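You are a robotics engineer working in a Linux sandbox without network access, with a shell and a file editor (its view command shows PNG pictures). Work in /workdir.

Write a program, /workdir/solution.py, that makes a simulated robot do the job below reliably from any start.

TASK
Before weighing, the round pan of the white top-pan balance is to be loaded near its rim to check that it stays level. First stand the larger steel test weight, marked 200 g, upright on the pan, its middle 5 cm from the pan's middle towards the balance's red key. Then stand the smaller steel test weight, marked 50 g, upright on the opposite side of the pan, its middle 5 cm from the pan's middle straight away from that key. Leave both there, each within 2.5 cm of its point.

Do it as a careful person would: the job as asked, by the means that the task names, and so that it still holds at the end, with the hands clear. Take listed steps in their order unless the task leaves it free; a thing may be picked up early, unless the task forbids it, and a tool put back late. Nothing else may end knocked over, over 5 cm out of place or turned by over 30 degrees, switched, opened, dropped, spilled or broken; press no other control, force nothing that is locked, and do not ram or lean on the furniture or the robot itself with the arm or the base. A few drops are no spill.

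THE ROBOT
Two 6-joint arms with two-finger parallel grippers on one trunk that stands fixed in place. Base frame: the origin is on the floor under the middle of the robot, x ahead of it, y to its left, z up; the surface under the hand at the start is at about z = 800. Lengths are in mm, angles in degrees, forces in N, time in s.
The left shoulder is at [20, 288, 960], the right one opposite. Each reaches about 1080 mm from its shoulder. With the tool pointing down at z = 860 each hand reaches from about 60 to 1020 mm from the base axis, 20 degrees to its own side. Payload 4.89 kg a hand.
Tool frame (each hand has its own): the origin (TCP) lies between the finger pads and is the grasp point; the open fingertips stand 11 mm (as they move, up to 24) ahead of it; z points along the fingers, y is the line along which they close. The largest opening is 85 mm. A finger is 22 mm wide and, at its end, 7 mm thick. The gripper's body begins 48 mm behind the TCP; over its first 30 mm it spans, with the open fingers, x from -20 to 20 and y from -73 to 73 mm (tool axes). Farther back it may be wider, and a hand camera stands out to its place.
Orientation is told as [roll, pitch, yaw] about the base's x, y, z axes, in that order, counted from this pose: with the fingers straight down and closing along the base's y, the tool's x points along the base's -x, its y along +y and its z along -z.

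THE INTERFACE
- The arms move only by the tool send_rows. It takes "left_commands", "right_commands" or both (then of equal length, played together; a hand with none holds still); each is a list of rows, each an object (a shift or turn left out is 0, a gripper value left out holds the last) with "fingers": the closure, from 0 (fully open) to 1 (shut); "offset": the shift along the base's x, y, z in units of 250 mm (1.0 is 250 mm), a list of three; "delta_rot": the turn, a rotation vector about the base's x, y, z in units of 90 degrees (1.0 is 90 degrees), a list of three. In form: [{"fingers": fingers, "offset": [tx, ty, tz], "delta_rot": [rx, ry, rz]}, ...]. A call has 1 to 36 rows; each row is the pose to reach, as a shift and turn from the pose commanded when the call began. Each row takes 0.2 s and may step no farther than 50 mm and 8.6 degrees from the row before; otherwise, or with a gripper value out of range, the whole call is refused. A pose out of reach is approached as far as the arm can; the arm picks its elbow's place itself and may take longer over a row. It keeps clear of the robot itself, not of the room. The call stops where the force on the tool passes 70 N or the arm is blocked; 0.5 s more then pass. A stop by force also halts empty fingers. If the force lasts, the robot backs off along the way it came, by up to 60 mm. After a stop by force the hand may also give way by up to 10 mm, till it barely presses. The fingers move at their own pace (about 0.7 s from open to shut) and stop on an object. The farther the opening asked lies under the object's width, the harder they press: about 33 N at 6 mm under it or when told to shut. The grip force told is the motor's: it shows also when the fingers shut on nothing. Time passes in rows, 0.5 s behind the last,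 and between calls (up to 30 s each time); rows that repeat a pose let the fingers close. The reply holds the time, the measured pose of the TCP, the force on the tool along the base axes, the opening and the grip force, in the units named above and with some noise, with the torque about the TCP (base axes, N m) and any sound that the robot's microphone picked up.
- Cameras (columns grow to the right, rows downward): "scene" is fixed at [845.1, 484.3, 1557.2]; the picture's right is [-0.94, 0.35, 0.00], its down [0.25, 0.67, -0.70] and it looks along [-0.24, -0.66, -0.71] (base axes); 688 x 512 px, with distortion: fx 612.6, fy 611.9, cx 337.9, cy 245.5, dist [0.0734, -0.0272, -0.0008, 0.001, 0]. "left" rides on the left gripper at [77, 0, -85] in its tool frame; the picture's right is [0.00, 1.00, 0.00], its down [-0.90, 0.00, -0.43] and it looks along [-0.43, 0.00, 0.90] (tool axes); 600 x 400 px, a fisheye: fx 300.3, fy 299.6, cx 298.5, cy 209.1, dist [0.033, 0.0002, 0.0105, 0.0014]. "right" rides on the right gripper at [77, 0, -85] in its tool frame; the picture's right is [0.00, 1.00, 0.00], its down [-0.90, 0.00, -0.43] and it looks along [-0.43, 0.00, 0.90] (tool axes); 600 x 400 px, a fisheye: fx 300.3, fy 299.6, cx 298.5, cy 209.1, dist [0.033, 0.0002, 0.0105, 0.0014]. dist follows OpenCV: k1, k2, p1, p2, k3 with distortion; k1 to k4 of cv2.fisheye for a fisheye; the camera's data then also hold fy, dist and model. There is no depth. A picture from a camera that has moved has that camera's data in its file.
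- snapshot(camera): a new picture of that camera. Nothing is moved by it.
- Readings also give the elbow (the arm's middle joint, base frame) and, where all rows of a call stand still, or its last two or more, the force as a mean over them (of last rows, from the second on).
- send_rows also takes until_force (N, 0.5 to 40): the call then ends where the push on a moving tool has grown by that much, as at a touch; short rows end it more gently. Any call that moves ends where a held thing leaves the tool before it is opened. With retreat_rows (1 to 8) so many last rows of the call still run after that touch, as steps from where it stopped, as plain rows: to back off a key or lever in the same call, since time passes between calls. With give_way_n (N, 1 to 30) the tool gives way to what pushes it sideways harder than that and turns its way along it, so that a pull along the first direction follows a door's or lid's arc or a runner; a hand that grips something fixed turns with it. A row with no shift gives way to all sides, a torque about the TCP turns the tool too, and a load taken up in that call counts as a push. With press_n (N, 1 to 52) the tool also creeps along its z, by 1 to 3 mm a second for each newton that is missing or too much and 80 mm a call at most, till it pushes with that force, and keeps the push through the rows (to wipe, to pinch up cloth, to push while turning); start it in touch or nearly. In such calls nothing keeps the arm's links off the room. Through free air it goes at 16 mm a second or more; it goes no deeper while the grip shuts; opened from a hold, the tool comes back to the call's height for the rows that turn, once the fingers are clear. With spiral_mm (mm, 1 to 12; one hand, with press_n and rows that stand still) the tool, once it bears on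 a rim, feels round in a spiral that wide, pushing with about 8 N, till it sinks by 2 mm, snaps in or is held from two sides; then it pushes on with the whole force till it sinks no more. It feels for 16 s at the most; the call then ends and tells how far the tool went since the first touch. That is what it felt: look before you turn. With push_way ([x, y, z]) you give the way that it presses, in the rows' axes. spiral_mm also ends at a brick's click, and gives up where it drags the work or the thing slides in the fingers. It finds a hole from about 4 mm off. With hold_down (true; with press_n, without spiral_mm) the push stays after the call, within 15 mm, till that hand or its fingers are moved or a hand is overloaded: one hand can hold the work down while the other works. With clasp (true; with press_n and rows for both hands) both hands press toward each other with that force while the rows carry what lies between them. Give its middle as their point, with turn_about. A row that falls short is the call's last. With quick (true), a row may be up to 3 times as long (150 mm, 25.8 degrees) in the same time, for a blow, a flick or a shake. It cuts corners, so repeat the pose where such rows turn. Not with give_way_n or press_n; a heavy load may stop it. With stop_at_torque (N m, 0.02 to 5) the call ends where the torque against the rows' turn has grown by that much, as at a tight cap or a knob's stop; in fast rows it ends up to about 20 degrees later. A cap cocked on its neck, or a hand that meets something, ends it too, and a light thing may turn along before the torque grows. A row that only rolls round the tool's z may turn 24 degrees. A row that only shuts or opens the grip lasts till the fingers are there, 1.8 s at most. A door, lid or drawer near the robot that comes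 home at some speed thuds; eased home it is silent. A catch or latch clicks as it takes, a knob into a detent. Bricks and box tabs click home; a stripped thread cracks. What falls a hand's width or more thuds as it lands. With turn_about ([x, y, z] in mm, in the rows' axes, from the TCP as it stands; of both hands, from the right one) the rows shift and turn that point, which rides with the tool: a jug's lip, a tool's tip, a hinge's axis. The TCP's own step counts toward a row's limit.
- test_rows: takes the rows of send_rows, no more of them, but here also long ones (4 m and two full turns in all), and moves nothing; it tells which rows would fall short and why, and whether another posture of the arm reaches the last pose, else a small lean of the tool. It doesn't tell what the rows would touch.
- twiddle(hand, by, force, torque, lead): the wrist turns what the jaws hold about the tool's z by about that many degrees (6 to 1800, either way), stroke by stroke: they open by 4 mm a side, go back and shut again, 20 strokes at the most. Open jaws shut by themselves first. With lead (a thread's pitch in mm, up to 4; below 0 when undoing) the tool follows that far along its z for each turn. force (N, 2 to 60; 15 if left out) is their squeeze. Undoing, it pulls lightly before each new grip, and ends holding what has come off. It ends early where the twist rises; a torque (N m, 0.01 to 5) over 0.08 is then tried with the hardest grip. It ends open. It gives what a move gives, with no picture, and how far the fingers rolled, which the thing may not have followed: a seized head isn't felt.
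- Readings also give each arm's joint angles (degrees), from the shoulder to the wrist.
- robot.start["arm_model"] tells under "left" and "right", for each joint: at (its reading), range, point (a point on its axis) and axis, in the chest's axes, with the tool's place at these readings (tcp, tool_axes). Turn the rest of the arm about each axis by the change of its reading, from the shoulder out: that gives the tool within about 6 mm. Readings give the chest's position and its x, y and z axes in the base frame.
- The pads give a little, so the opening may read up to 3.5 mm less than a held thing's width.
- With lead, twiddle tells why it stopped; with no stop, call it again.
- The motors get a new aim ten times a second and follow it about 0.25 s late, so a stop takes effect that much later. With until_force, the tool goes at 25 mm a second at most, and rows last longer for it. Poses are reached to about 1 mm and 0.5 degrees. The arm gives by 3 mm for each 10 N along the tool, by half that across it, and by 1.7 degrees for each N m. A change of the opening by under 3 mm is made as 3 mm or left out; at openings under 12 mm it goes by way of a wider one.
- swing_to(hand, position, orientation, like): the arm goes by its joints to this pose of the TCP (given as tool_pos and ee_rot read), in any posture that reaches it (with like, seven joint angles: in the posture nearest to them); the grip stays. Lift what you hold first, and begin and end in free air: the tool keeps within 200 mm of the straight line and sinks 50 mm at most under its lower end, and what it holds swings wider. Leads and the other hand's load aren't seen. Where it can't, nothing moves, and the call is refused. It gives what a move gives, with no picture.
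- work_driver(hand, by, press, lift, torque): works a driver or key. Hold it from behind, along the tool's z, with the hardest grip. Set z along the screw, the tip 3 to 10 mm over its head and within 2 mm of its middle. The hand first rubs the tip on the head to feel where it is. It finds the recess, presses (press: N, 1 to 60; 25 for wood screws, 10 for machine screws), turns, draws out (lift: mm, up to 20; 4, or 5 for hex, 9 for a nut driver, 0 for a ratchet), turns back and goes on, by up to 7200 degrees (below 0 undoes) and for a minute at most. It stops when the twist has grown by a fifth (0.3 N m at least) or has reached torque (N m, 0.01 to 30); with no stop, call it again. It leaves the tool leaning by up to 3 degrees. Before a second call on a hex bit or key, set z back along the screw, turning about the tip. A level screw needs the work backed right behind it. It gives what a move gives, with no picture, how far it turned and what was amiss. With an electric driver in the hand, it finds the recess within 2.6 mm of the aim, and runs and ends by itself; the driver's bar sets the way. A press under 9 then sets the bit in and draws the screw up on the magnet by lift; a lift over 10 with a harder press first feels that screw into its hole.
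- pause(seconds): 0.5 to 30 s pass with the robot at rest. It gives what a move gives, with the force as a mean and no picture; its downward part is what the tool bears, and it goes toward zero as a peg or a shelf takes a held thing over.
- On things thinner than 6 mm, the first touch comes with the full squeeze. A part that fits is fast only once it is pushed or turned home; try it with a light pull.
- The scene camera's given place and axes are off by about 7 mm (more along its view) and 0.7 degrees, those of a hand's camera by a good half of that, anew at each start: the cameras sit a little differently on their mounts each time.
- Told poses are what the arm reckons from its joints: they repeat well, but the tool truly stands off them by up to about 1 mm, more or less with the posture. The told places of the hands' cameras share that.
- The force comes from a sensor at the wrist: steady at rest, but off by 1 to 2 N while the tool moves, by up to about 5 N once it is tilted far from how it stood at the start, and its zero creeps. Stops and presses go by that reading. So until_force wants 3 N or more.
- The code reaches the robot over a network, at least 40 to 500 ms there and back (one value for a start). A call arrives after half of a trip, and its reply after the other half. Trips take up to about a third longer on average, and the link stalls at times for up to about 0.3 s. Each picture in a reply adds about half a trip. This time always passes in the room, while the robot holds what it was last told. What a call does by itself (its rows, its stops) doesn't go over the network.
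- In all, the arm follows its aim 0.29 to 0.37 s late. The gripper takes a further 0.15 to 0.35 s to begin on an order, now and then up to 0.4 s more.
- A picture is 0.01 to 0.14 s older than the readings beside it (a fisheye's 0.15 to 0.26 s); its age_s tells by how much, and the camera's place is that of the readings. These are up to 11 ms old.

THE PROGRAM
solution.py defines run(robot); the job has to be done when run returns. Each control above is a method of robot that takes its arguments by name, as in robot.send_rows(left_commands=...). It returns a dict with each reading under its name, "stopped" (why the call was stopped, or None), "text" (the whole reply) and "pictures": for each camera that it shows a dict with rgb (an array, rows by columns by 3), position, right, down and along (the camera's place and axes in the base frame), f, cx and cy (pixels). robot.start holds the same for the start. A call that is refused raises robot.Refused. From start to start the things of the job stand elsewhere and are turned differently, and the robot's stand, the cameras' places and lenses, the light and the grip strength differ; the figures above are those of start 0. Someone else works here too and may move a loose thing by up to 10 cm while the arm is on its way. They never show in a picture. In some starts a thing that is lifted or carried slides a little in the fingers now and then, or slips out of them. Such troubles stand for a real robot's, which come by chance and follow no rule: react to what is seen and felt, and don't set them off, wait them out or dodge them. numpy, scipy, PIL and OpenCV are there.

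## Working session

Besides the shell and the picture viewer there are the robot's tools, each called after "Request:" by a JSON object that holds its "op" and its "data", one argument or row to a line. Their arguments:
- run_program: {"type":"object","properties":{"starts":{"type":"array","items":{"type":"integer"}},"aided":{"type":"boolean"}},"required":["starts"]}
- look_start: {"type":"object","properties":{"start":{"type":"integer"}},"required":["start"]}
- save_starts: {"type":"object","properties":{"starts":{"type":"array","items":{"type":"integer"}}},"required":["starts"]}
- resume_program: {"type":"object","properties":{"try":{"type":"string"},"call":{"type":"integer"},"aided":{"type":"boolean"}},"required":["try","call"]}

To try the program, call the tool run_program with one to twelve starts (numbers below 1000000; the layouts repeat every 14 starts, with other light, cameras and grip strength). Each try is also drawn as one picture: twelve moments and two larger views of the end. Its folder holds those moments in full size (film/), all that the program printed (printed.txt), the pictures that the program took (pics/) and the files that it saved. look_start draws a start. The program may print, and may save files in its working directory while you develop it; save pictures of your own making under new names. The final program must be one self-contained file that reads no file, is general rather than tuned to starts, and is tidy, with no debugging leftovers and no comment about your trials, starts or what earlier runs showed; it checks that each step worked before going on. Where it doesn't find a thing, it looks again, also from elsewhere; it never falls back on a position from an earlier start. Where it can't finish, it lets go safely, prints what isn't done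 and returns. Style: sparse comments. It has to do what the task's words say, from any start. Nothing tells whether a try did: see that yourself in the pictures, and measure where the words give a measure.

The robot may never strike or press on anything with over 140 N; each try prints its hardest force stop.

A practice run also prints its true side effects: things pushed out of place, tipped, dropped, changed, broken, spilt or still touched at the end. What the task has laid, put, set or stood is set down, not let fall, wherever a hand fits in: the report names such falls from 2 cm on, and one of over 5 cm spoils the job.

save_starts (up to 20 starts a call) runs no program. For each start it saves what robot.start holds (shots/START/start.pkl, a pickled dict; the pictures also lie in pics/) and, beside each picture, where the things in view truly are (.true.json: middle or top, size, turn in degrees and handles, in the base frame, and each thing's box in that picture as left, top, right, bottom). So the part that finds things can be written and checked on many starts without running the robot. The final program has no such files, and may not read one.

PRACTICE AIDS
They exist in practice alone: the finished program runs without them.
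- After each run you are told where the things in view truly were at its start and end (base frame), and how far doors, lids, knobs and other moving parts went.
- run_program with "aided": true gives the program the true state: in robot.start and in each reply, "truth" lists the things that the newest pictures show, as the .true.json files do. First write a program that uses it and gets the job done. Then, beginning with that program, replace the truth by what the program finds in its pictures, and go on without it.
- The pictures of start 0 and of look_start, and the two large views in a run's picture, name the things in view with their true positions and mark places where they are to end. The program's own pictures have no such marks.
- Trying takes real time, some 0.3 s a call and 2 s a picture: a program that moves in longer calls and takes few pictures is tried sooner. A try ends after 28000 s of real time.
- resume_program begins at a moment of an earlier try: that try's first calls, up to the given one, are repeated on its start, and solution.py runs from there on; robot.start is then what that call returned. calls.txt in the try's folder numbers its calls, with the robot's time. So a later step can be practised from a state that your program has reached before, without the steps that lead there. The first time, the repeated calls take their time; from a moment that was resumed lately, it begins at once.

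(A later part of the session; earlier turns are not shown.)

Request:
{"op": "run_program", "data": {
  "starts": [100,101,102,103,104,105,106],
  "aided": false
}}

```text
start 100: the program ran to its end; ended at 249 s after 223 calls; force stops 0; side effects: none; picture: runs/015_start100/film.png
truly, at the start (base frame, mm): test weight middle [487.0, -138.0, 822.0], turned -110.0 degrees; top pan balance pan top [820.0, 50.0, 872.0], turned -90.0 degrees; test weight middle [581.0, 29.0, 814.0], turned 160.0 degrees; acidity meter electrode holder middle [804.0, -333.0, 1052.0], slid to 0.1 (shut 0.0, open 110.0); tag printer print key middle [740.0, 335.0, 890.0], slid to -0.0 (shut 0.0, open 3.0); mortar middle [610.0, 220.0, 832.0], turned -90.0 degrees; top pan balance power key middle [661.0, 115.0, 839.0], slid to -0.0 (shut 0.0, open 3.0); glass beaker middle [645.0, -270.0, 836.0], turned -90.0 degrees; tag printer power key middle [740.0, 410.0, 890.0], slid to -0.0 (shut 0.0, open 3.0); glass beaker middle [645.0, -360.0, 836.0], turned -90.0 degrees; sample bottle cap middle [635.0, -90.0, 897.0], turned -90.0 degrees; tag printer lid middle [835.0, 370.0, 921.0], turned to -0.0 degrees (shut 0.0, open 100.0); top pan balance tare key middle [661.0, 50.0, 839.0], slid to -0.0 (shut 0.0, open 3.0); glass beaker middle [660.0, -450.0, 847.0], turned -90.0 degrees; glass beaker middle [645.0, -180.0, 836.0], turned -90.0 degrees; pestle middle [553.0, 380.0, 817.0], turned -82.0 degrees
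truly, at the end (base frame, mm): test weight middle [773.0, 69.0, 894.0], turned -114.0 degrees; top pan balance pan top [820.0, 50.0, 872.0], turned -90.0 degrees; test weight middle [865.0, 30.0, 886.0], turned 155.0 degrees; mortar middle [610.0, 220.0, 832.0], turned -90.0 degrees; top pan balance power key middle [661.0, 115.0, 839.0], slid to -0.0 (shut 0.0, open 3.0); top pan balance tare key middle [661.0, 50.0, 839.0], slid to -0.0 (shut 0.0, open 3.0); top pan balance cal key middle [661.0, -15.0, 839.0], slid to -0.0 (shut 0.0, open 3.0); sample bottle cap middle [635.0, -90.0, 897.0], turned -90.0 degrees; pestle middle [553.0, 380.0, 817.0], turned -82.0 degrees; sample bottle middle [635.0, -90.0, 851.0], turned -90.0 degrees; tag printer print key middle [740.0, 335.0, 890.0], slid to -0.0 (shut 0.0, open 3.0); top pan balance middle [780.0, 50.0, 836.0], turned -90.0 degrees; tag printer power key middle [740.0, 410.0, 890.0], slid to -0.0 (shut 0.0, open 3.0); glass beaker middle [645.0, -180.0, 836.0], turned -90.0 degrees; tag printer lid middle [835.0, 370.0, 921.0], turned to -0.0 degrees (shut 0.0, open 100.0); lab towel middle [436.0, 517.0, 801.0], its own corners [[342.0, 657.0, 802.0], [348.0, 381.0, 802.0], [522.0, 380.0, 801.0], [515.0, 656.0, 801.0]], 100% lying open
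truly, parts that move: acidity meter electrode holder slides from 0 (shut) to 110 (open) mm: 0.1 at the start, 0.1 to 0.1 on the way, 0.1 at the end; tag printer print key slides from 0 (shut) to 3 (open) mm: -0 at the start, -0 to -0 on the way, -0 at the end; top pan balance power key slides from 0 (shut) to 3 (open) mm: -0 at the start, -0 to -0 on the way, -0 at the end; tag printer power key slides from 0 (shut) to 3 (open) mm: -0 at the start, -0 to -0 on the way, -0 at the end; tag printer lid turns from 0 (shut) to 100 (open) degrees: -0 at the start, -0 to -0 on the way, -0 at the end; top pan balance tare key slides from 0 (shut) to 3 (open) mm: -0 at the start, -0 to -0 on the way, -0 at the end; pellet press pump lever turns from 0 (shut) to 28 (open) degrees: -0 at the start, -0 to -0 on the way, -0 at the end; top pan balance cal key slides from 0 (shut) to 3 (open) mm: -0 at the start, -0 to -0 on the way, -0 at the end
Both weights stand at their points on the pan.

start 101: the program ran to its end; ended at 349 s after 320 calls; force stops 0; side effects: none; picture: runs/015_start101/film.png
truly, at the start (base frame, mm): test weight middle [478.0, -162.0, 822.0], turned 13.0 degrees; top pan balance pan top [870.0, 0.0, 872.0], turned -90.0 degrees; test weight middle [490.0, -104.0, 814.0], turned -93.0 degrees; acidity meter electrode holder middle [854.0, -383.0, 1052.0], slid to 0.1 (shut 0.0, open 110.0); glass beaker middle [695.0, -410.0, 836.0], turned -90.0 degrees; glass beaker middle [710.0, -500.0, 847.0], turned -90.0 degrees; glass beaker middle [695.0, -320.0, 836.0], turned -90.0 degrees; hotplate stirrer heat dial middle [716.0, -595.0, 860.0], turned to 0.0 degrees (shut 0.0, open 240.0); acidity meter cal key middle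 [792.0, -290.0, 842.0], slid to -0.0 (shut 0.0, open 3.0); glass beaker middle [695.0, -230.0, 836.0], turned -90.0 degrees; acidity meter read key middle [792.0, -250.0, 842.0], slid to -0.0 (shut 0.0, open 3.0); stir bar middle [810.0, -510.0, 805.0], turned -60.0 degrees; sample bottle cap middle [685.0, -140.0, 897.0], turned -90.0 degrees; acidity meter power key middle [792.0, -210.0, 842.0], slid to -0.0 (shut 0.0, open 3.0); mortar middle [660.0, 170.0, 832.0], turned -90.0 degrees; top pan balance power key middle [711.0, 65.0, 839.0], slid to -0.0 (shut 0.0, open 3.0)
truly, at the end (base frame, mm): test weight middle [825.0, 18.0, 894.0], turned -18.0 degrees; top pan balance pan top [870.0, 0.0, 872.0], turned -90.0 degrees; test weight middle [916.0, -21.0, 886.0], turned -88.0 degrees; mortar middle [660.0, 170.0, 832.0], turned -90.0 degrees; pestle middle [603.0, 330.0, 817.0], turned -82.0 degrees; top pan balance power key middle [711.0, 65.0, 839.0], slid to -0.0 (shut 0.0, open 3.0); top pan balance tare key middle [711.0, 0.0, 839.0], slid to -0.0 (shut 0.0, open 3.0); tag printer print key middle [790.0, 285.0, 890.0], slid to -0.0 (shut 0.0, open 3.0); top pan balance cal key middle [711.0, -65.0, 839.0], slid to -0.0 (shut 0.0, open 3.0); sample bottle cap middle [685.0, -140.0, 897.0], turned -90.0 degrees; lab towel middle [486.0, 468.0, 801.0], its own corners [[392.0, 607.0, 802.0], [398.0, 332.0, 802.0], [571.0, 331.0, 801.0], [565.0, 606.0, 801.0]], 100% lying open; tag printer power key middle [790.0, 360.0, 890.0], slid to -0.0 (shut 0.0, open 3.0); sample bottle middle [685.0, -140.0, 851.0], turned -90.0 degrees; top pan balance middle [830.0, 0.0, 836.0], turned -90.0 degrees; tag printer middle [823.0, 320.0, 848.0], turned -90.0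 degrees; tag printer lid middle [884.0, 320.0, 921.0], turned to -0.0 degrees (shut 0.0, open 100.0)
truly, parts that move: acidity meter electrode holder slides from 0 (shut) to 110 (open) mm: 0.1 at the start, 0.1 to 0.1 on the way, 0.1 at the end; hotplate stirrer heat dial turns from 0 (shut) to 240 (open) degrees: 0 at the start, 0 to 0 on the way, 0 at the end; acidity meter cal key slides from 0 (shut) to 3 (open) mm: -0 at the start, -0 to -0 on the way, -0 at the end; acidity meter read key slides from 0 (shut) to 3 (open) mm: -0 at the start, -0 to -0 on the way, -0 at the end; acidity meter power key slides from 0 (shut) to 3 (open) mm: -0 at the start, -0 to -0 on the way, -0 at the end; top pan balance power key slides from 0 (shut) to 3 (open) mm: -0 at the start, -0 to -0 on the way, -0 at the end; top pan balance tare key slides from 0 (shut) to 3 (open) mm: -0 at the start, -0 to -0 on the way, -0 at the end; tag printer print key slides from 0 (shut) to 3 (open) mm: -0 at the start, -0 to -0 on the way, -0 at the end
The 50 g weight: it slipped out of the fingers. Looking again.
Both weights stand at their points on the pan.

start 102: the program ran to its end; ended at 292 s after 223 calls; force stops 0; side effects: none; picture: runs/015_start102/film.png
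truly, at the start (base frame, mm): test weight middle [563.0, 6.0, 822.0], turned -168.0 degrees; top pan balance pan top [820.0, 50.0, 872.0], turned -90.0 degrees; test weight middle [453.0, -58.0, 814.0], turned -3.0 degrees; sample bottle cap middle [635.0, -90.0, 897.0], turned -90.0 degrees; acidity meter electrode holder middle [804.0, -333.0, 1052.0], slid to 0.1 (shut 0.0, open 110.0); mortar middle [610.0, 220.0, 832.0], turned -90.0 degrees; glass beaker middle [645.0, -180.0, 836.0], turned -90.0 degrees; top pan balance power key middle [661.0, 115.0, 839.0], slid to -0.0 (shut 0.0, open 3.0); sample bottle middle [635.0, -90.0, 851.0], turned -90.0 degrees; glass beaker middle [645.0, -270.0, 836.0], turned -90.0 degrees; acidity meter read key middle [742.0, -200.0, 842.0], slid to -0.0 (shut 0.0, open 3.0); acidity meter power key middle [742.0, -160.0, 842.0], slid to -0.0 (shut 0.0, open 3.0); top pan balance tare key middle [661.0, 50.0, 839.0], slid to -0.0 (shut 0.0, open 3.0); acidity meter cal key middle [742.0, -240.0, 842.0], slid to -0.0 (shut 0.0, open 3.0); tag printer print key middle [740.0, 335.0, 890.0], slid to -0.0 (shut 0.0, open 3.0); glass beaker middle [645.0, -360.0, 836.0], turned -90.0 degrees
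truly, at the end (base frame, mm): test weight middle [773.0, 69.0, 894.0], turned -173.0 degrees; top pan balance pan top [820.0, 50.0, 872.0], turned -90.0 degrees; test weight middle [866.0, 31.0, 886.0], turned -8.0 degrees; mortar middle [610.0, 220.0, 832.0], turned -90.0 degrees; top pan balance power key middle [661.0, 115.0, 839.0], slid to -0.0 (shut 0.0, open 3.0); top pan balance tare key middle [661.0, 50.0, 839.0], slid to -0.0 (shut 0.0, open 3.0); top pan balance cal key middle [661.0, -15.0, 839.0], slid to -0.0 (shut 0.0, open 3.0); sample bottle cap middle [635.0, -90.0, 897.0], turned -90.0 degrees; pestle middle [553.0, 380.0, 817.0], turned -82.0 degrees; sample bottle middle [635.0, -90.0, 851.0], turned -90.0 degrees; tag printer print key middle [740.0, 335.0, 890.0], slid to -0.0 (shut 0.0, open 3.0); top pan balance middle [780.0, 50.0, 836.0], turned -90.0 degrees; tag printer power key middle [740.0, 410.0, 890.0], slid to -0.0 (shut 0.0, open 3.0); glass beaker middle [645.0, -180.0, 836.0], turned -90.0 degrees; tag printer lid middle [835.0, 370.0, 921.0], turned to -0.0 degrees (shut 0.0, open 100.0); lab towel middle [436.0, 517.0, 801.0], its own corners [[342.0, 657.0, 802.0], [348.0, 381.0, 802.0], [522.0, 380.0, 801.0], [515.0, 656.0, 801.0]], 100% lying open
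truly, parts that move: acidity meter electrode holder slides from 0 (shut) to 110 (open) mm: 0.1 at the start, 0.1 to 0.1 on the way, 0.1 at the end; top pan balance power key slides from 0 (shut) to 3 (open) mm: -0 at the start, -0 to -0 on the way, -0 at the end; acidity meter read key slides from 0 (shut) to 3 (open) mm: -0 at the start, -0 to -0 on the way, -0 at the end; acidity meter power key slides from 0 (shut) to 3 (open) mm: -0 at the start, -0 to -0 on the way, -0 at the end; top pan balance tare key slides from 0 (shut) to 3 (open) mm: -0 at the start, -0 to -0 on the way, -0 at the end; acidity meter cal key slides from 0 (shut) to 3 (open) mm: -0 at the start, -0 to -0 on the way, -0 at the end; tag printer print key slides from 0 (shut) to 3 (open) mm: -0 at the start, -0 to -0 on the way, -0 at the end; top pan balance cal key slides from 0 (shut) to 3 (open) mm: -0 at the start, -0 to -0 on the way, -0 at the end
Both weights stand at their points on the pan.

start 103: the program ran to its end; ended at 1515 s after 1197 calls; force stops 0; side effects: none; picture: runs/015_start103/film.png
truly, at the start (base frame, mm): test weight middle [452.0, -105.0, 822.0], turned -60.0 degrees; top pan balance pan top [870.0, 50.0, 872.0], turned -90.0 degrees; test weight middle [582.0, -91.0, 814.0], turned 4.0 degrees; acidity meter electrode holder middle [854.0, -333.0, 1052.0], slid to 0.1 (shut 0.0, open 110.0); glass beaker middle [695.0, -360.0, 836.0], turned -90.0 degrees; glass beaker middle [695.0, -270.0, 836.0], turned -90.0 degrees; sample bottle cap middle [685.0, -90.0, 897.0], turned -90.0 degrees; glass beaker middle [710.0, -450.0, 847.0], turned -90.0 degrees; glass beaker middle [695.0, -180.0, 836.0], turned -90.0 degrees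; acidity meter cal key middle [792.0, -240.0, 842.0], slid to -0.0 (shut 0.0, open 3.0); mortar middle [660.0, 220.0, 832.0], turned -90.0 degrees; acidity meter read key middle [792.0, -200.0, 842.0], slid to -0.0 (shut 0.0, open 3.0); top pan balance power key middle [711.0, 115.0, 839.0], slid to -0.0 (shut 0.0, open 3.0); hotplate stirrer heat dial middle [715.0, -545.0, 860.0], turned to 0.0 degrees (shut 0.0, open 240.0); acidity meter power key middle [792.0, -160.0, 842.0], slid to -0.0 (shut 0.0, open 3.0); top pan balance tare key middle [711.0, 50.0, 839.0], slid to -0.0 (shut 0.0, open 3.0)
truly, at the end (base frame, mm): test weight middle [824.0, 68.0, 894.0], turned -48.0 degrees; top pan balance pan top [870.0, 50.0, 872.0], turned -90.0 degrees; test weight middle [916.0, 30.0, 886.0], turned -165.0 degrees; mortar middle [660.0, 220.0, 832.0], turned -90.0 degrees; top pan balance power key middle [711.0, 115.0, 839.0], slid to -0.0 (shut 0.0, open 3.0); top pan balance tare key middle [711.0, 50.0, 839.0], slid to -0.0 (shut 0.0, open 3.0); pestle middle [603.0, 380.0, 817.0], turned -82.0 degrees; top pan balance cal key middle [711.0, -15.0, 839.0], slid to -0.0 (shut 0.0, open 3.0); sample bottle cap middle [685.0, -90.0, 897.0], turned -90.0 degrees; sample bottle middle [685.0, -90.0, 851.0], turned -90.0 degrees; tag printer print key middle [790.0, 335.0, 890.0], slid to -0.0 (shut 0.0, open 3.0); top pan balance middle [830.0, 50.0, 836.0], turned -90.0 degrees; tag printer power key middle [790.0, 410.0, 890.0], slid to -0.0 (shut 0.0, open 3.0); lab towel middle [486.0, 517.0, 801.0], its own corners [[392.0, 657.0, 802.0], [398.0, 381.0, 802.0], [572.0, 380.0, 801.0], [565.0, 656.0, 801.0]], 100% lying open; glass beaker middle [695.0,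 -180.0, 836.0], turned -90.0 degrees
truly, parts that move: acidity meter electrode holder slides from 0 (shut) to 110 (open) mm: 0.1 at the start, 0.1 to 0.1 on the way, 0.1 at the end; acidity meter cal key slides from 0 (shut) to 3 (open) mm: -0 at the start, -0 to -0 on the way, -0 at the end; acidity meter read key slides from 0 (shut) to 3 (open) mm: -0 at the start, -0 to -0 on the way, -0 at the end; top pan balance power key slides from 0 (shut) to 3 (open) mm: -0 at the start, -0 to -0 on the way, -0 at the end; hotplate stirrer heat dial turns from 0 (shut) to 240 (open) degrees: 0 at the start, 0 to 0 on the way, 0 at the end; acidity meter power key slides from 0 (shut) to 3 (open) mm: -0 at the start, -0 to -0 on the way, -0 at the end; top pan balance tare key slides from 0 (shut) to 3 (open) mm: -0 at the start, -0 to -0 on the way, -0 at the end; top pan balance cal key slides from 0 (shut) to 3 (open) mm: -0 at the start, -0 to -0 on the way, -0 at the end
The 200 g weight: it slipped out of the fingers. Looking again.
The 50 g weight: it slipped out of the fingers. Looking again.
The 50 g weight: it slid in the fingers. Looking again.
The 50 g weight: it slipped out of the fingers. Looking again.
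The 50 g weight: it slipped out of the fingers. Looking again.
The 50 g weight: it slipped out of the fingers. Looking again.
The 50 g weight: it slipped out of the fingers. Looking again.
The 50 g weight: it slipped out of the fingers. Looking again.
Both weights stand at their points on the pan.

start 104: the program ran to its end; ended at 327 s after 225 calls; force stops 0; side effects: none; picture: runs/015_start104/film.png
truly, at the start (base frame, mm): test weight middle [514.0, -54.0, 822.0], turned -130.0 degrees; top pan balance pan top [870.0, 0.0, 872.0], turned -90.0 degrees; test weight middle [644.0, -239.0, 814.0], turned 91.0 degrees; acidity meter electrode holder middle [854.0, -383.0, 1052.0], slid to 0.1 (shut 0.0, open 110.0); glass beaker middle [695.0, -410.0, 836.0], turned -90.0 degrees; mortar middle [660.0, 170.0, 832.0], turned -90.0 degrees; glass beaker middle [695.0, -320.0, 836.0], turned -90.0 degrees; glass beaker middle [710.0, -500.0, 847.0], turned -90.0 degrees; tag printer print key middle [790.0, 285.0, 890.0], slid to -0.0 (shut 0.0, open 3.0); top pan balance power key middle [711.0, 65.0, 839.0], slid to -0.0 (shut 0.0, open 3.0); hotplate stirrer heat dial middle [716.0, -595.0, 860.0], turned to 0.0 degrees (shut 0.0, open 240.0); glass beaker middle [695.0, -230.0, 836.0], turned -90.0 degrees; pestle middle [603.0, 330.0, 817.0], turned -82.0 degrees; tag printer power key middle [790.0, 360.0, 890.0], slid to -0.0 (shut 0.0, open 3.0); acidity meter cal key middle [792.0, -290.0, 842.0], slid to -0.0 (shut 0.0, open 3.0); sample bottle cap middle [685.0, -140.0, 897.0], turned -90.0 degrees
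truly, at the end (base frame, mm): test weight middle [823.0, 19.0, 894.0], turned -135.0 degrees; top pan balance pan top [870.0, 0.0, 872.0], turned -90.0 degrees; test weight middle [917.0, -18.0, 886.0], turned 101.0 degrees; mortar middle [660.0, 170.0, 832.0], turned -90.0 degrees; pestle middle [603.0, 330.0, 817.0], turned -82.0 degrees; top pan balance power key middle [711.0, 65.0, 839.0], slid to -0.0 (shut 0.0, open 3.0); top pan balance tare key middle [711.0, 0.0, 839.0], slid to -0.0 (shut 0.0, open 3.0); tag printer print key middle [790.0, 285.0, 890.0], slid to -0.0 (shut 0.0, open 3.0); top pan balance cal key middle [711.0, -65.0, 839.0], slid to -0.0 (shut 0.0, open 3.0); sample bottle cap middle [685.0, -140.0, 897.0], turned -90.0 degrees; lab towel middle [486.0, 468.0, 801.0], its own corners [[392.0, 607.0, 802.0], [398.0, 332.0, 802.0], [571.0, 331.0, 801.0], [565.0, 606.0, 801.0]], 100% lying open; tag printer power key middle [790.0, 360.0, 890.0], slid to -0.0 (shut 0.0, open 3.0); sample bottle middle [685.0, -140.0, 851.0], turned -90.0 degrees; top pan balance middle [830.0, 0.0, 836.0], turned -90.0 degrees; tag printer middle [823.0, 320.0, 848.0], turned -90.0 degrees; tag printer lid middle [884.0, 320.0, 921.0], turned to -0.0 degrees (shut 0.0, open 100.0)
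truly, parts that move: acidity meter electrode holder slides from 0 (shut) to 110 (open) mm: 0.1 at the start, 0.1 to 0.1 on the way, 0.1 at the end; tag printer print key slides from 0 (shut) to 3 (open) mm: -0 at the start, -0 to -0 on the way, -0 at the end; top pan balance power key slides from 0 (shut) to 3 (open) mm: -0 at the start, -0 to -0 on the way, -0 at the end; hotplate stirrer heat dial turns from 0 (shut) to 240 (open) degrees: 0 at the start, 0 to 0 on the way, 0 at the end; tag printer power key slides from 0 (shut) to 3 (open) mm: -0 at the start, -0 to -0 on the way, -0 at the end; acidity meter cal key slides from 0 (shut) to 3 (open) mm: -0 at the start, -0 to -0 on the way, -0 at the end; top pan balance tare key slides from 0 (shut) to 3 (open) mm: -0 at the start, -0 to -0 on the way, -0 at the end; tag printer lid turns from 0 (shut) to 100 (open) degrees: -0 at the start, -0 to -0 on the way, -0 at the end
Both weights stand at their points on the pan.

start 105: the program ran to its end; ended at 430 s after 322 calls; force stops 0; side effects: none; picture: runs/015_start105/film.png
truly, at the start (base frame, mm): test weight middle [454.0, -143.0, 822.0], turned -114.0 degrees; top pan balance pan top [870.0, 0.0, 872.0], turned -90.0 degrees; test weight middle [627.0, -278.0, 814.0], turned 105.0 degrees; mortar middle [660.0, 170.0, 832.0], turned -90.0 degrees; top pan balance power key middle [711.0, 65.0, 839.0], slid to -0.0 (shut 0.0, open 3.0); top pan balance tare key middle [711.0, 0.0, 839.0], slid to -0.0 (shut 0.0, open 3.0); sample bottle cap middle [685.0, -140.0, 897.0], turned -90.0 degrees; top pan balance cal key middle [711.0, -65.0, 839.0], slid to -0.0 (shut 0.0, open 3.0); glass beaker middle [695.0, -410.0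, 836.0], turned -90.0 degrees; glass beaker middle [695.0, -320.0, 836.0], turned -90.0 degrees; acidity meter electrode holder middle [854.0, -383.0, 1052.0], slid to 0.1 (shut 0.0, open 110.0); sample bottle middle [685.0, -140.0, 851.0], turned -90.0 degrees; pestle middle [603.0, 330.0, 817.0], turned -82.0 degrees; tag printer print key middle [790.0, 285.0, 890.0], slid to -0.0 (shut 0.0, open 3.0); glass beaker middle [710.0, -500.0, 847.0], turned -90.0 degrees; glass beaker middle [695.0, -230.0, 836.0], turned -90.0 degrees
truly, at the end (base frame, mm): test weight middle [824.0, 18.0, 894.0], turned -119.0 degrees; top pan balance pan top [870.0, 0.0, 872.0], turned -90.0 degrees; test weight middle [917.0, -19.0, 886.0], turned 97.0 degrees; mortar middle [660.0, 170.0, 832.0], turned -90.0 degrees; pestle middle [603.0, 330.0, 817.0], turned -82.0 degrees; top pan balance power key middle [711.0, 65.0, 839.0], slid to -0.0 (shut 0.0, open 3.0); top pan balance tare key middle [711.0, 0.0, 839.0], slid to -0.0 (shut 0.0, open 3.0); tag printer print key middle [790.0, 285.0, 890.0], slid to -0.0 (shut 0.0, open 3.0); top pan balance cal key middle [711.0, -65.0, 839.0], slid to -0.0 (shut 0.0, open 3.0); sample bottle cap middle [685.0, -140.0, 897.0], turned -90.0 degrees; lab towel middle [486.0, 467.0, 801.0], its own corners [[392.0, 607.0, 802.0], [398.0, 331.0, 802.0], [572.0, 330.0, 801.0], [565.0, 606.0, 801.0]], 100% lying open; tag printer power key middle [790.0, 360.0, 890.0], slid to -0.0 (shut 0.0, open 3.0); sample bottle middle [685.0, -140.0, 851.0], turned -90.0 degrees; top pan balance middle [830.0, 0.0, 836.0], turned -90.0 degrees; tag printer middle [823.0, 320.0, 848.0], turned -90.0 degrees; tag printer lid middle [885.0, 320.0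, 921.0], turned to -0.0 degrees (shut 0.0, open 100.0)
truly, parts that move: top pan balance power key slides from 0 (shut) to 3 (open) mm: -0 at the start, -0 to -0 on the way, -0 at the end; top pan balance tare key slides from 0 (shut) to 3 (open) mm: -0 at the start, -0 to -0 on the way, -0 at the end; top pan balance cal key slides from 0 (shut) to 3 (open) mm: -0 at the start, -0 to -0 on the way, -0 at the end; acidity meter electrode holder slides from 0 (shut) to 110 (open) mm: 0.1 at the start, 0.1 to 0.1 on the way, 0.1 at the end; tag printer print key slides from 0 (shut) to 3 (open) mm: -0 at the start, -0 to -0 on the way, -0 at the end; tag printer power key slides from 0 (shut) to 3 (open) mm: -0 at the start, -0 to -0 on the way, -0 at the end; tag printer lid turns from 0 (shut) to 100 (open) degrees: -0 at the start, -0 to -0 on the way, -0 at the end; acidity meter power key slides from 0 (shut) to 3 (open) mm: -0 at the start, -0 to -0 on the way, -0 at the end
The 50 g weight: it slipped out of the fingers. Looking again.
Both weights stand at their points on the pan.

start 106: the program ran to its end; ended at 293 s after 223 calls; force stops 0; side effects: none; picture: runs/015_start106/film.png
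truly, at the start (base frame, mm): test weight middle [485.0, 6.0, 822.0], turned 119.0 degrees; top pan balance pan top [820.0, 0.0, 872.0], turned -90.0 degrees; test weight middle [515.0, -172.0, 814.0], turned 148.0 degrees; sample bottle cap middle [635.0, -140.0, 897.0], turned -90.0 degrees; mortar middle [610.0, 170.0, 832.0], turned -90.0 degrees; top pan balance power key middle [661.0, 65.0, 839.0], slid to -0.0 (shut 0.0, open 3.0); tag printer print key middle [740.0, 285.0, 890.0], slid to -0.0 (shut 0.0, open 3.0); sample bottle middle [635.0, -140.0, 851.0], turned -90.0 degrees; pestle middle [553.0, 330.0, 817.0], turned -82.0 degrees; glass beaker middle [645.0, -230.0, 836.0], turned -90.0 degrees; top pan balance tare key middle [661.0, 0.0, 839.0], slid to -0.0 (shut 0.0, open 3.0); acidity meter electrode holder middle [804.0, -383.0, 1052.0], slid to 0.1 (shut 0.0, open 110.0); tag printer power key middle [740.0, 360.0, 890.0], slid to -0.0 (shut 0.0, open 3.0); glass beaker middle [645.0, -320.0, 836.0], turned -90.0 degrees; top pan balance cal key middle [661.0, -65.0, 839.0], slid to -0.0 (shut 0.0, open 3.0); acidity meter power key middle [742.0, -210.0, 842.0], slid to -0.0 (shut 0.0, open 3.0)
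truly, at the end (base frame, mm): test weight middle [773.0, 18.0, 894.0], turned 114.0 degrees; top pan balance pan top [820.0, 0.0, 872.0], turned -90.0 degrees; test weight middle [867.0, -20.0, 886.0], turned 143.0 degrees; mortar middle [610.0, 170.0, 832.0], turned -90.0 degrees; top pan balance power key middle [661.0, 65.0, 839.0], slid to -0.0 (shut 0.0, open 3.0); pestle middle [553.0, 330.0, 817.0], turned -82.0 degrees; top pan balance tare key middle [661.0, 0.0, 839.0], slid to -0.0 (shut 0.0, open 3.0); tag printer print key middle [740.0, 285.0, 890.0], slid to -0.0 (shut 0.0, open 3.0); top pan balance cal key middle [661.0, -65.0, 839.0], slid to -0.0 (shut 0.0, open 3.0); sample bottle cap middle [635.0, -140.0, 897.0], turned -90.0 degrees; tag printer power key middle [740.0, 360.0, 890.0], slid to -0.0 (shut 0.0, open 3.0); sample bottle middle [635.0, -140.0, 851.0], turned -90.0 degrees; lab towel middle [436.0, 467.0, 801.0], its own corners [[342.0, 607.0, 802.0], [348.0, 331.0, 802.0], [522.0, 330.0, 801.0], [515.0, 606.0, 801.0]], 100% lying open; top pan balance middle [780.0, 0.0, 836.0], turned -90.0 degrees; tag printer lid middle [835.0, 320.0, 921.0], turned to -0.0 degrees (shut 0.0, open 100.0); tag printer middle [773.0, 320.0, 848.0], turned -90.0 degrees
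truly, parts that move: top pan balance power key slides from 0 (shut) to 3 (open) mm: -0 at the start, -0 to -0 on the way, -0 at the end; tag printer print key slides from 0 (shut) to 3 (open) mm: -0 at the start, -0 to -0 on the way, -0 at the end; top pan balance tare key slides from 0 (shut) to 3 (open) mm: -0 at the start, -0 to -0 on the way, -0 at the end; acidity meter electrode holder slides from 0 (shut) to 110 (open) mm: 0.1 at the start, 0.1 to 0.1 on the way, 0.1 at the end; tag printer power key slides from 0 (shut) to 3 (open) mm: -0 at the start, -0 to -0 on the way, -0 at the end; top pan balance cal key slides from 0 (shut) to 3 (open) mm: -0 at the start, -0 to -0 on the way, -0 at the end; acidity meter power key slides from 0 (shut) to 3 (open) mm: -0 at the start, -0 to -0 on the way, -0 at the end; tag printer lid turns from 0 (shut) to 100 (open) degrees: -0 at the start, -0 to -0 on the way, -0 at the end
Both weights stand at their points on the pan.
```

View /workdir/runs/015_start103/film.png

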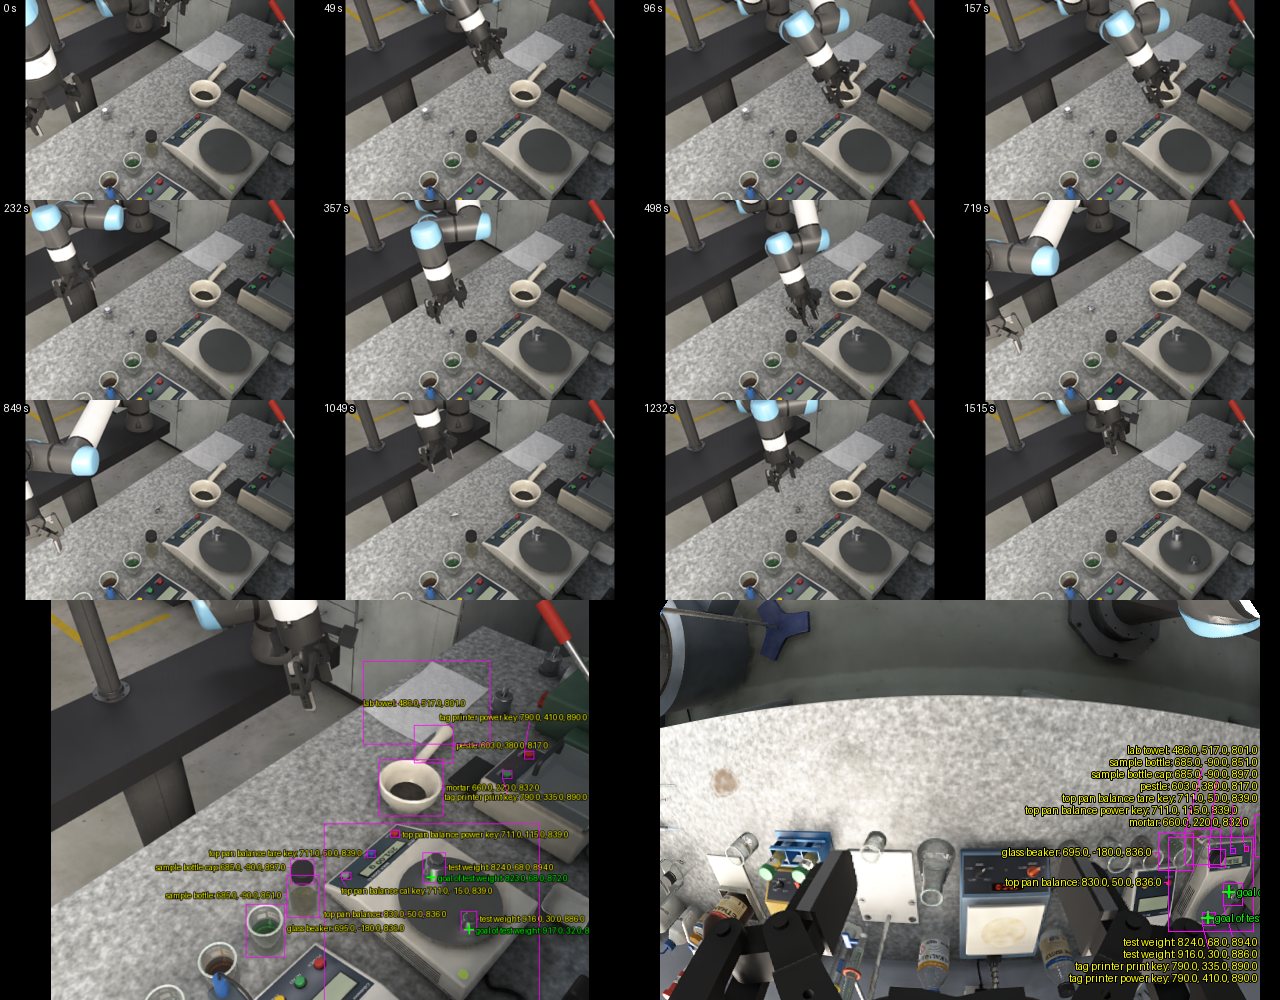

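```bash
cd /workdir && cmp core.py solution.py; ls runs/015_start103 | head; cat runs/015_start103/printed.txt | tail -20; head -5 runs/015_start103/calls.txt; grep -n -i "held\|left the\|stopp\|thud\|sound" runs/015_start103/calls.txt | cut -c1-220 | head -40
```

```text
calls.txt
film
film.png
pics
printed.txt
solution.py
The 200 g weight: it slipped out of the fingers. Looking again.
The 50 g weight: it slipped out of the fingers. Looking again.
The 50 g weight: it slid in the fingers. Looking again.
The 50 g weight: it slipped out of the fingers. Looking again.
The 50 g weight: it slipped out of the fingers. Looking again.
The 50 g weight: it slipped out of the fingers. Looking again.
The 50 g weight: it slipped out of the fingers. Looking again.
The 50 g weight: it slipped out of the fingers. Looking again.
Both weights stand at their points on the pan.
1 3.8 s send_rows
2 4.0 s test_rows
3 6.7 s send_rows
4 7.0 s snapshot
5 7.4 s test_rows
```

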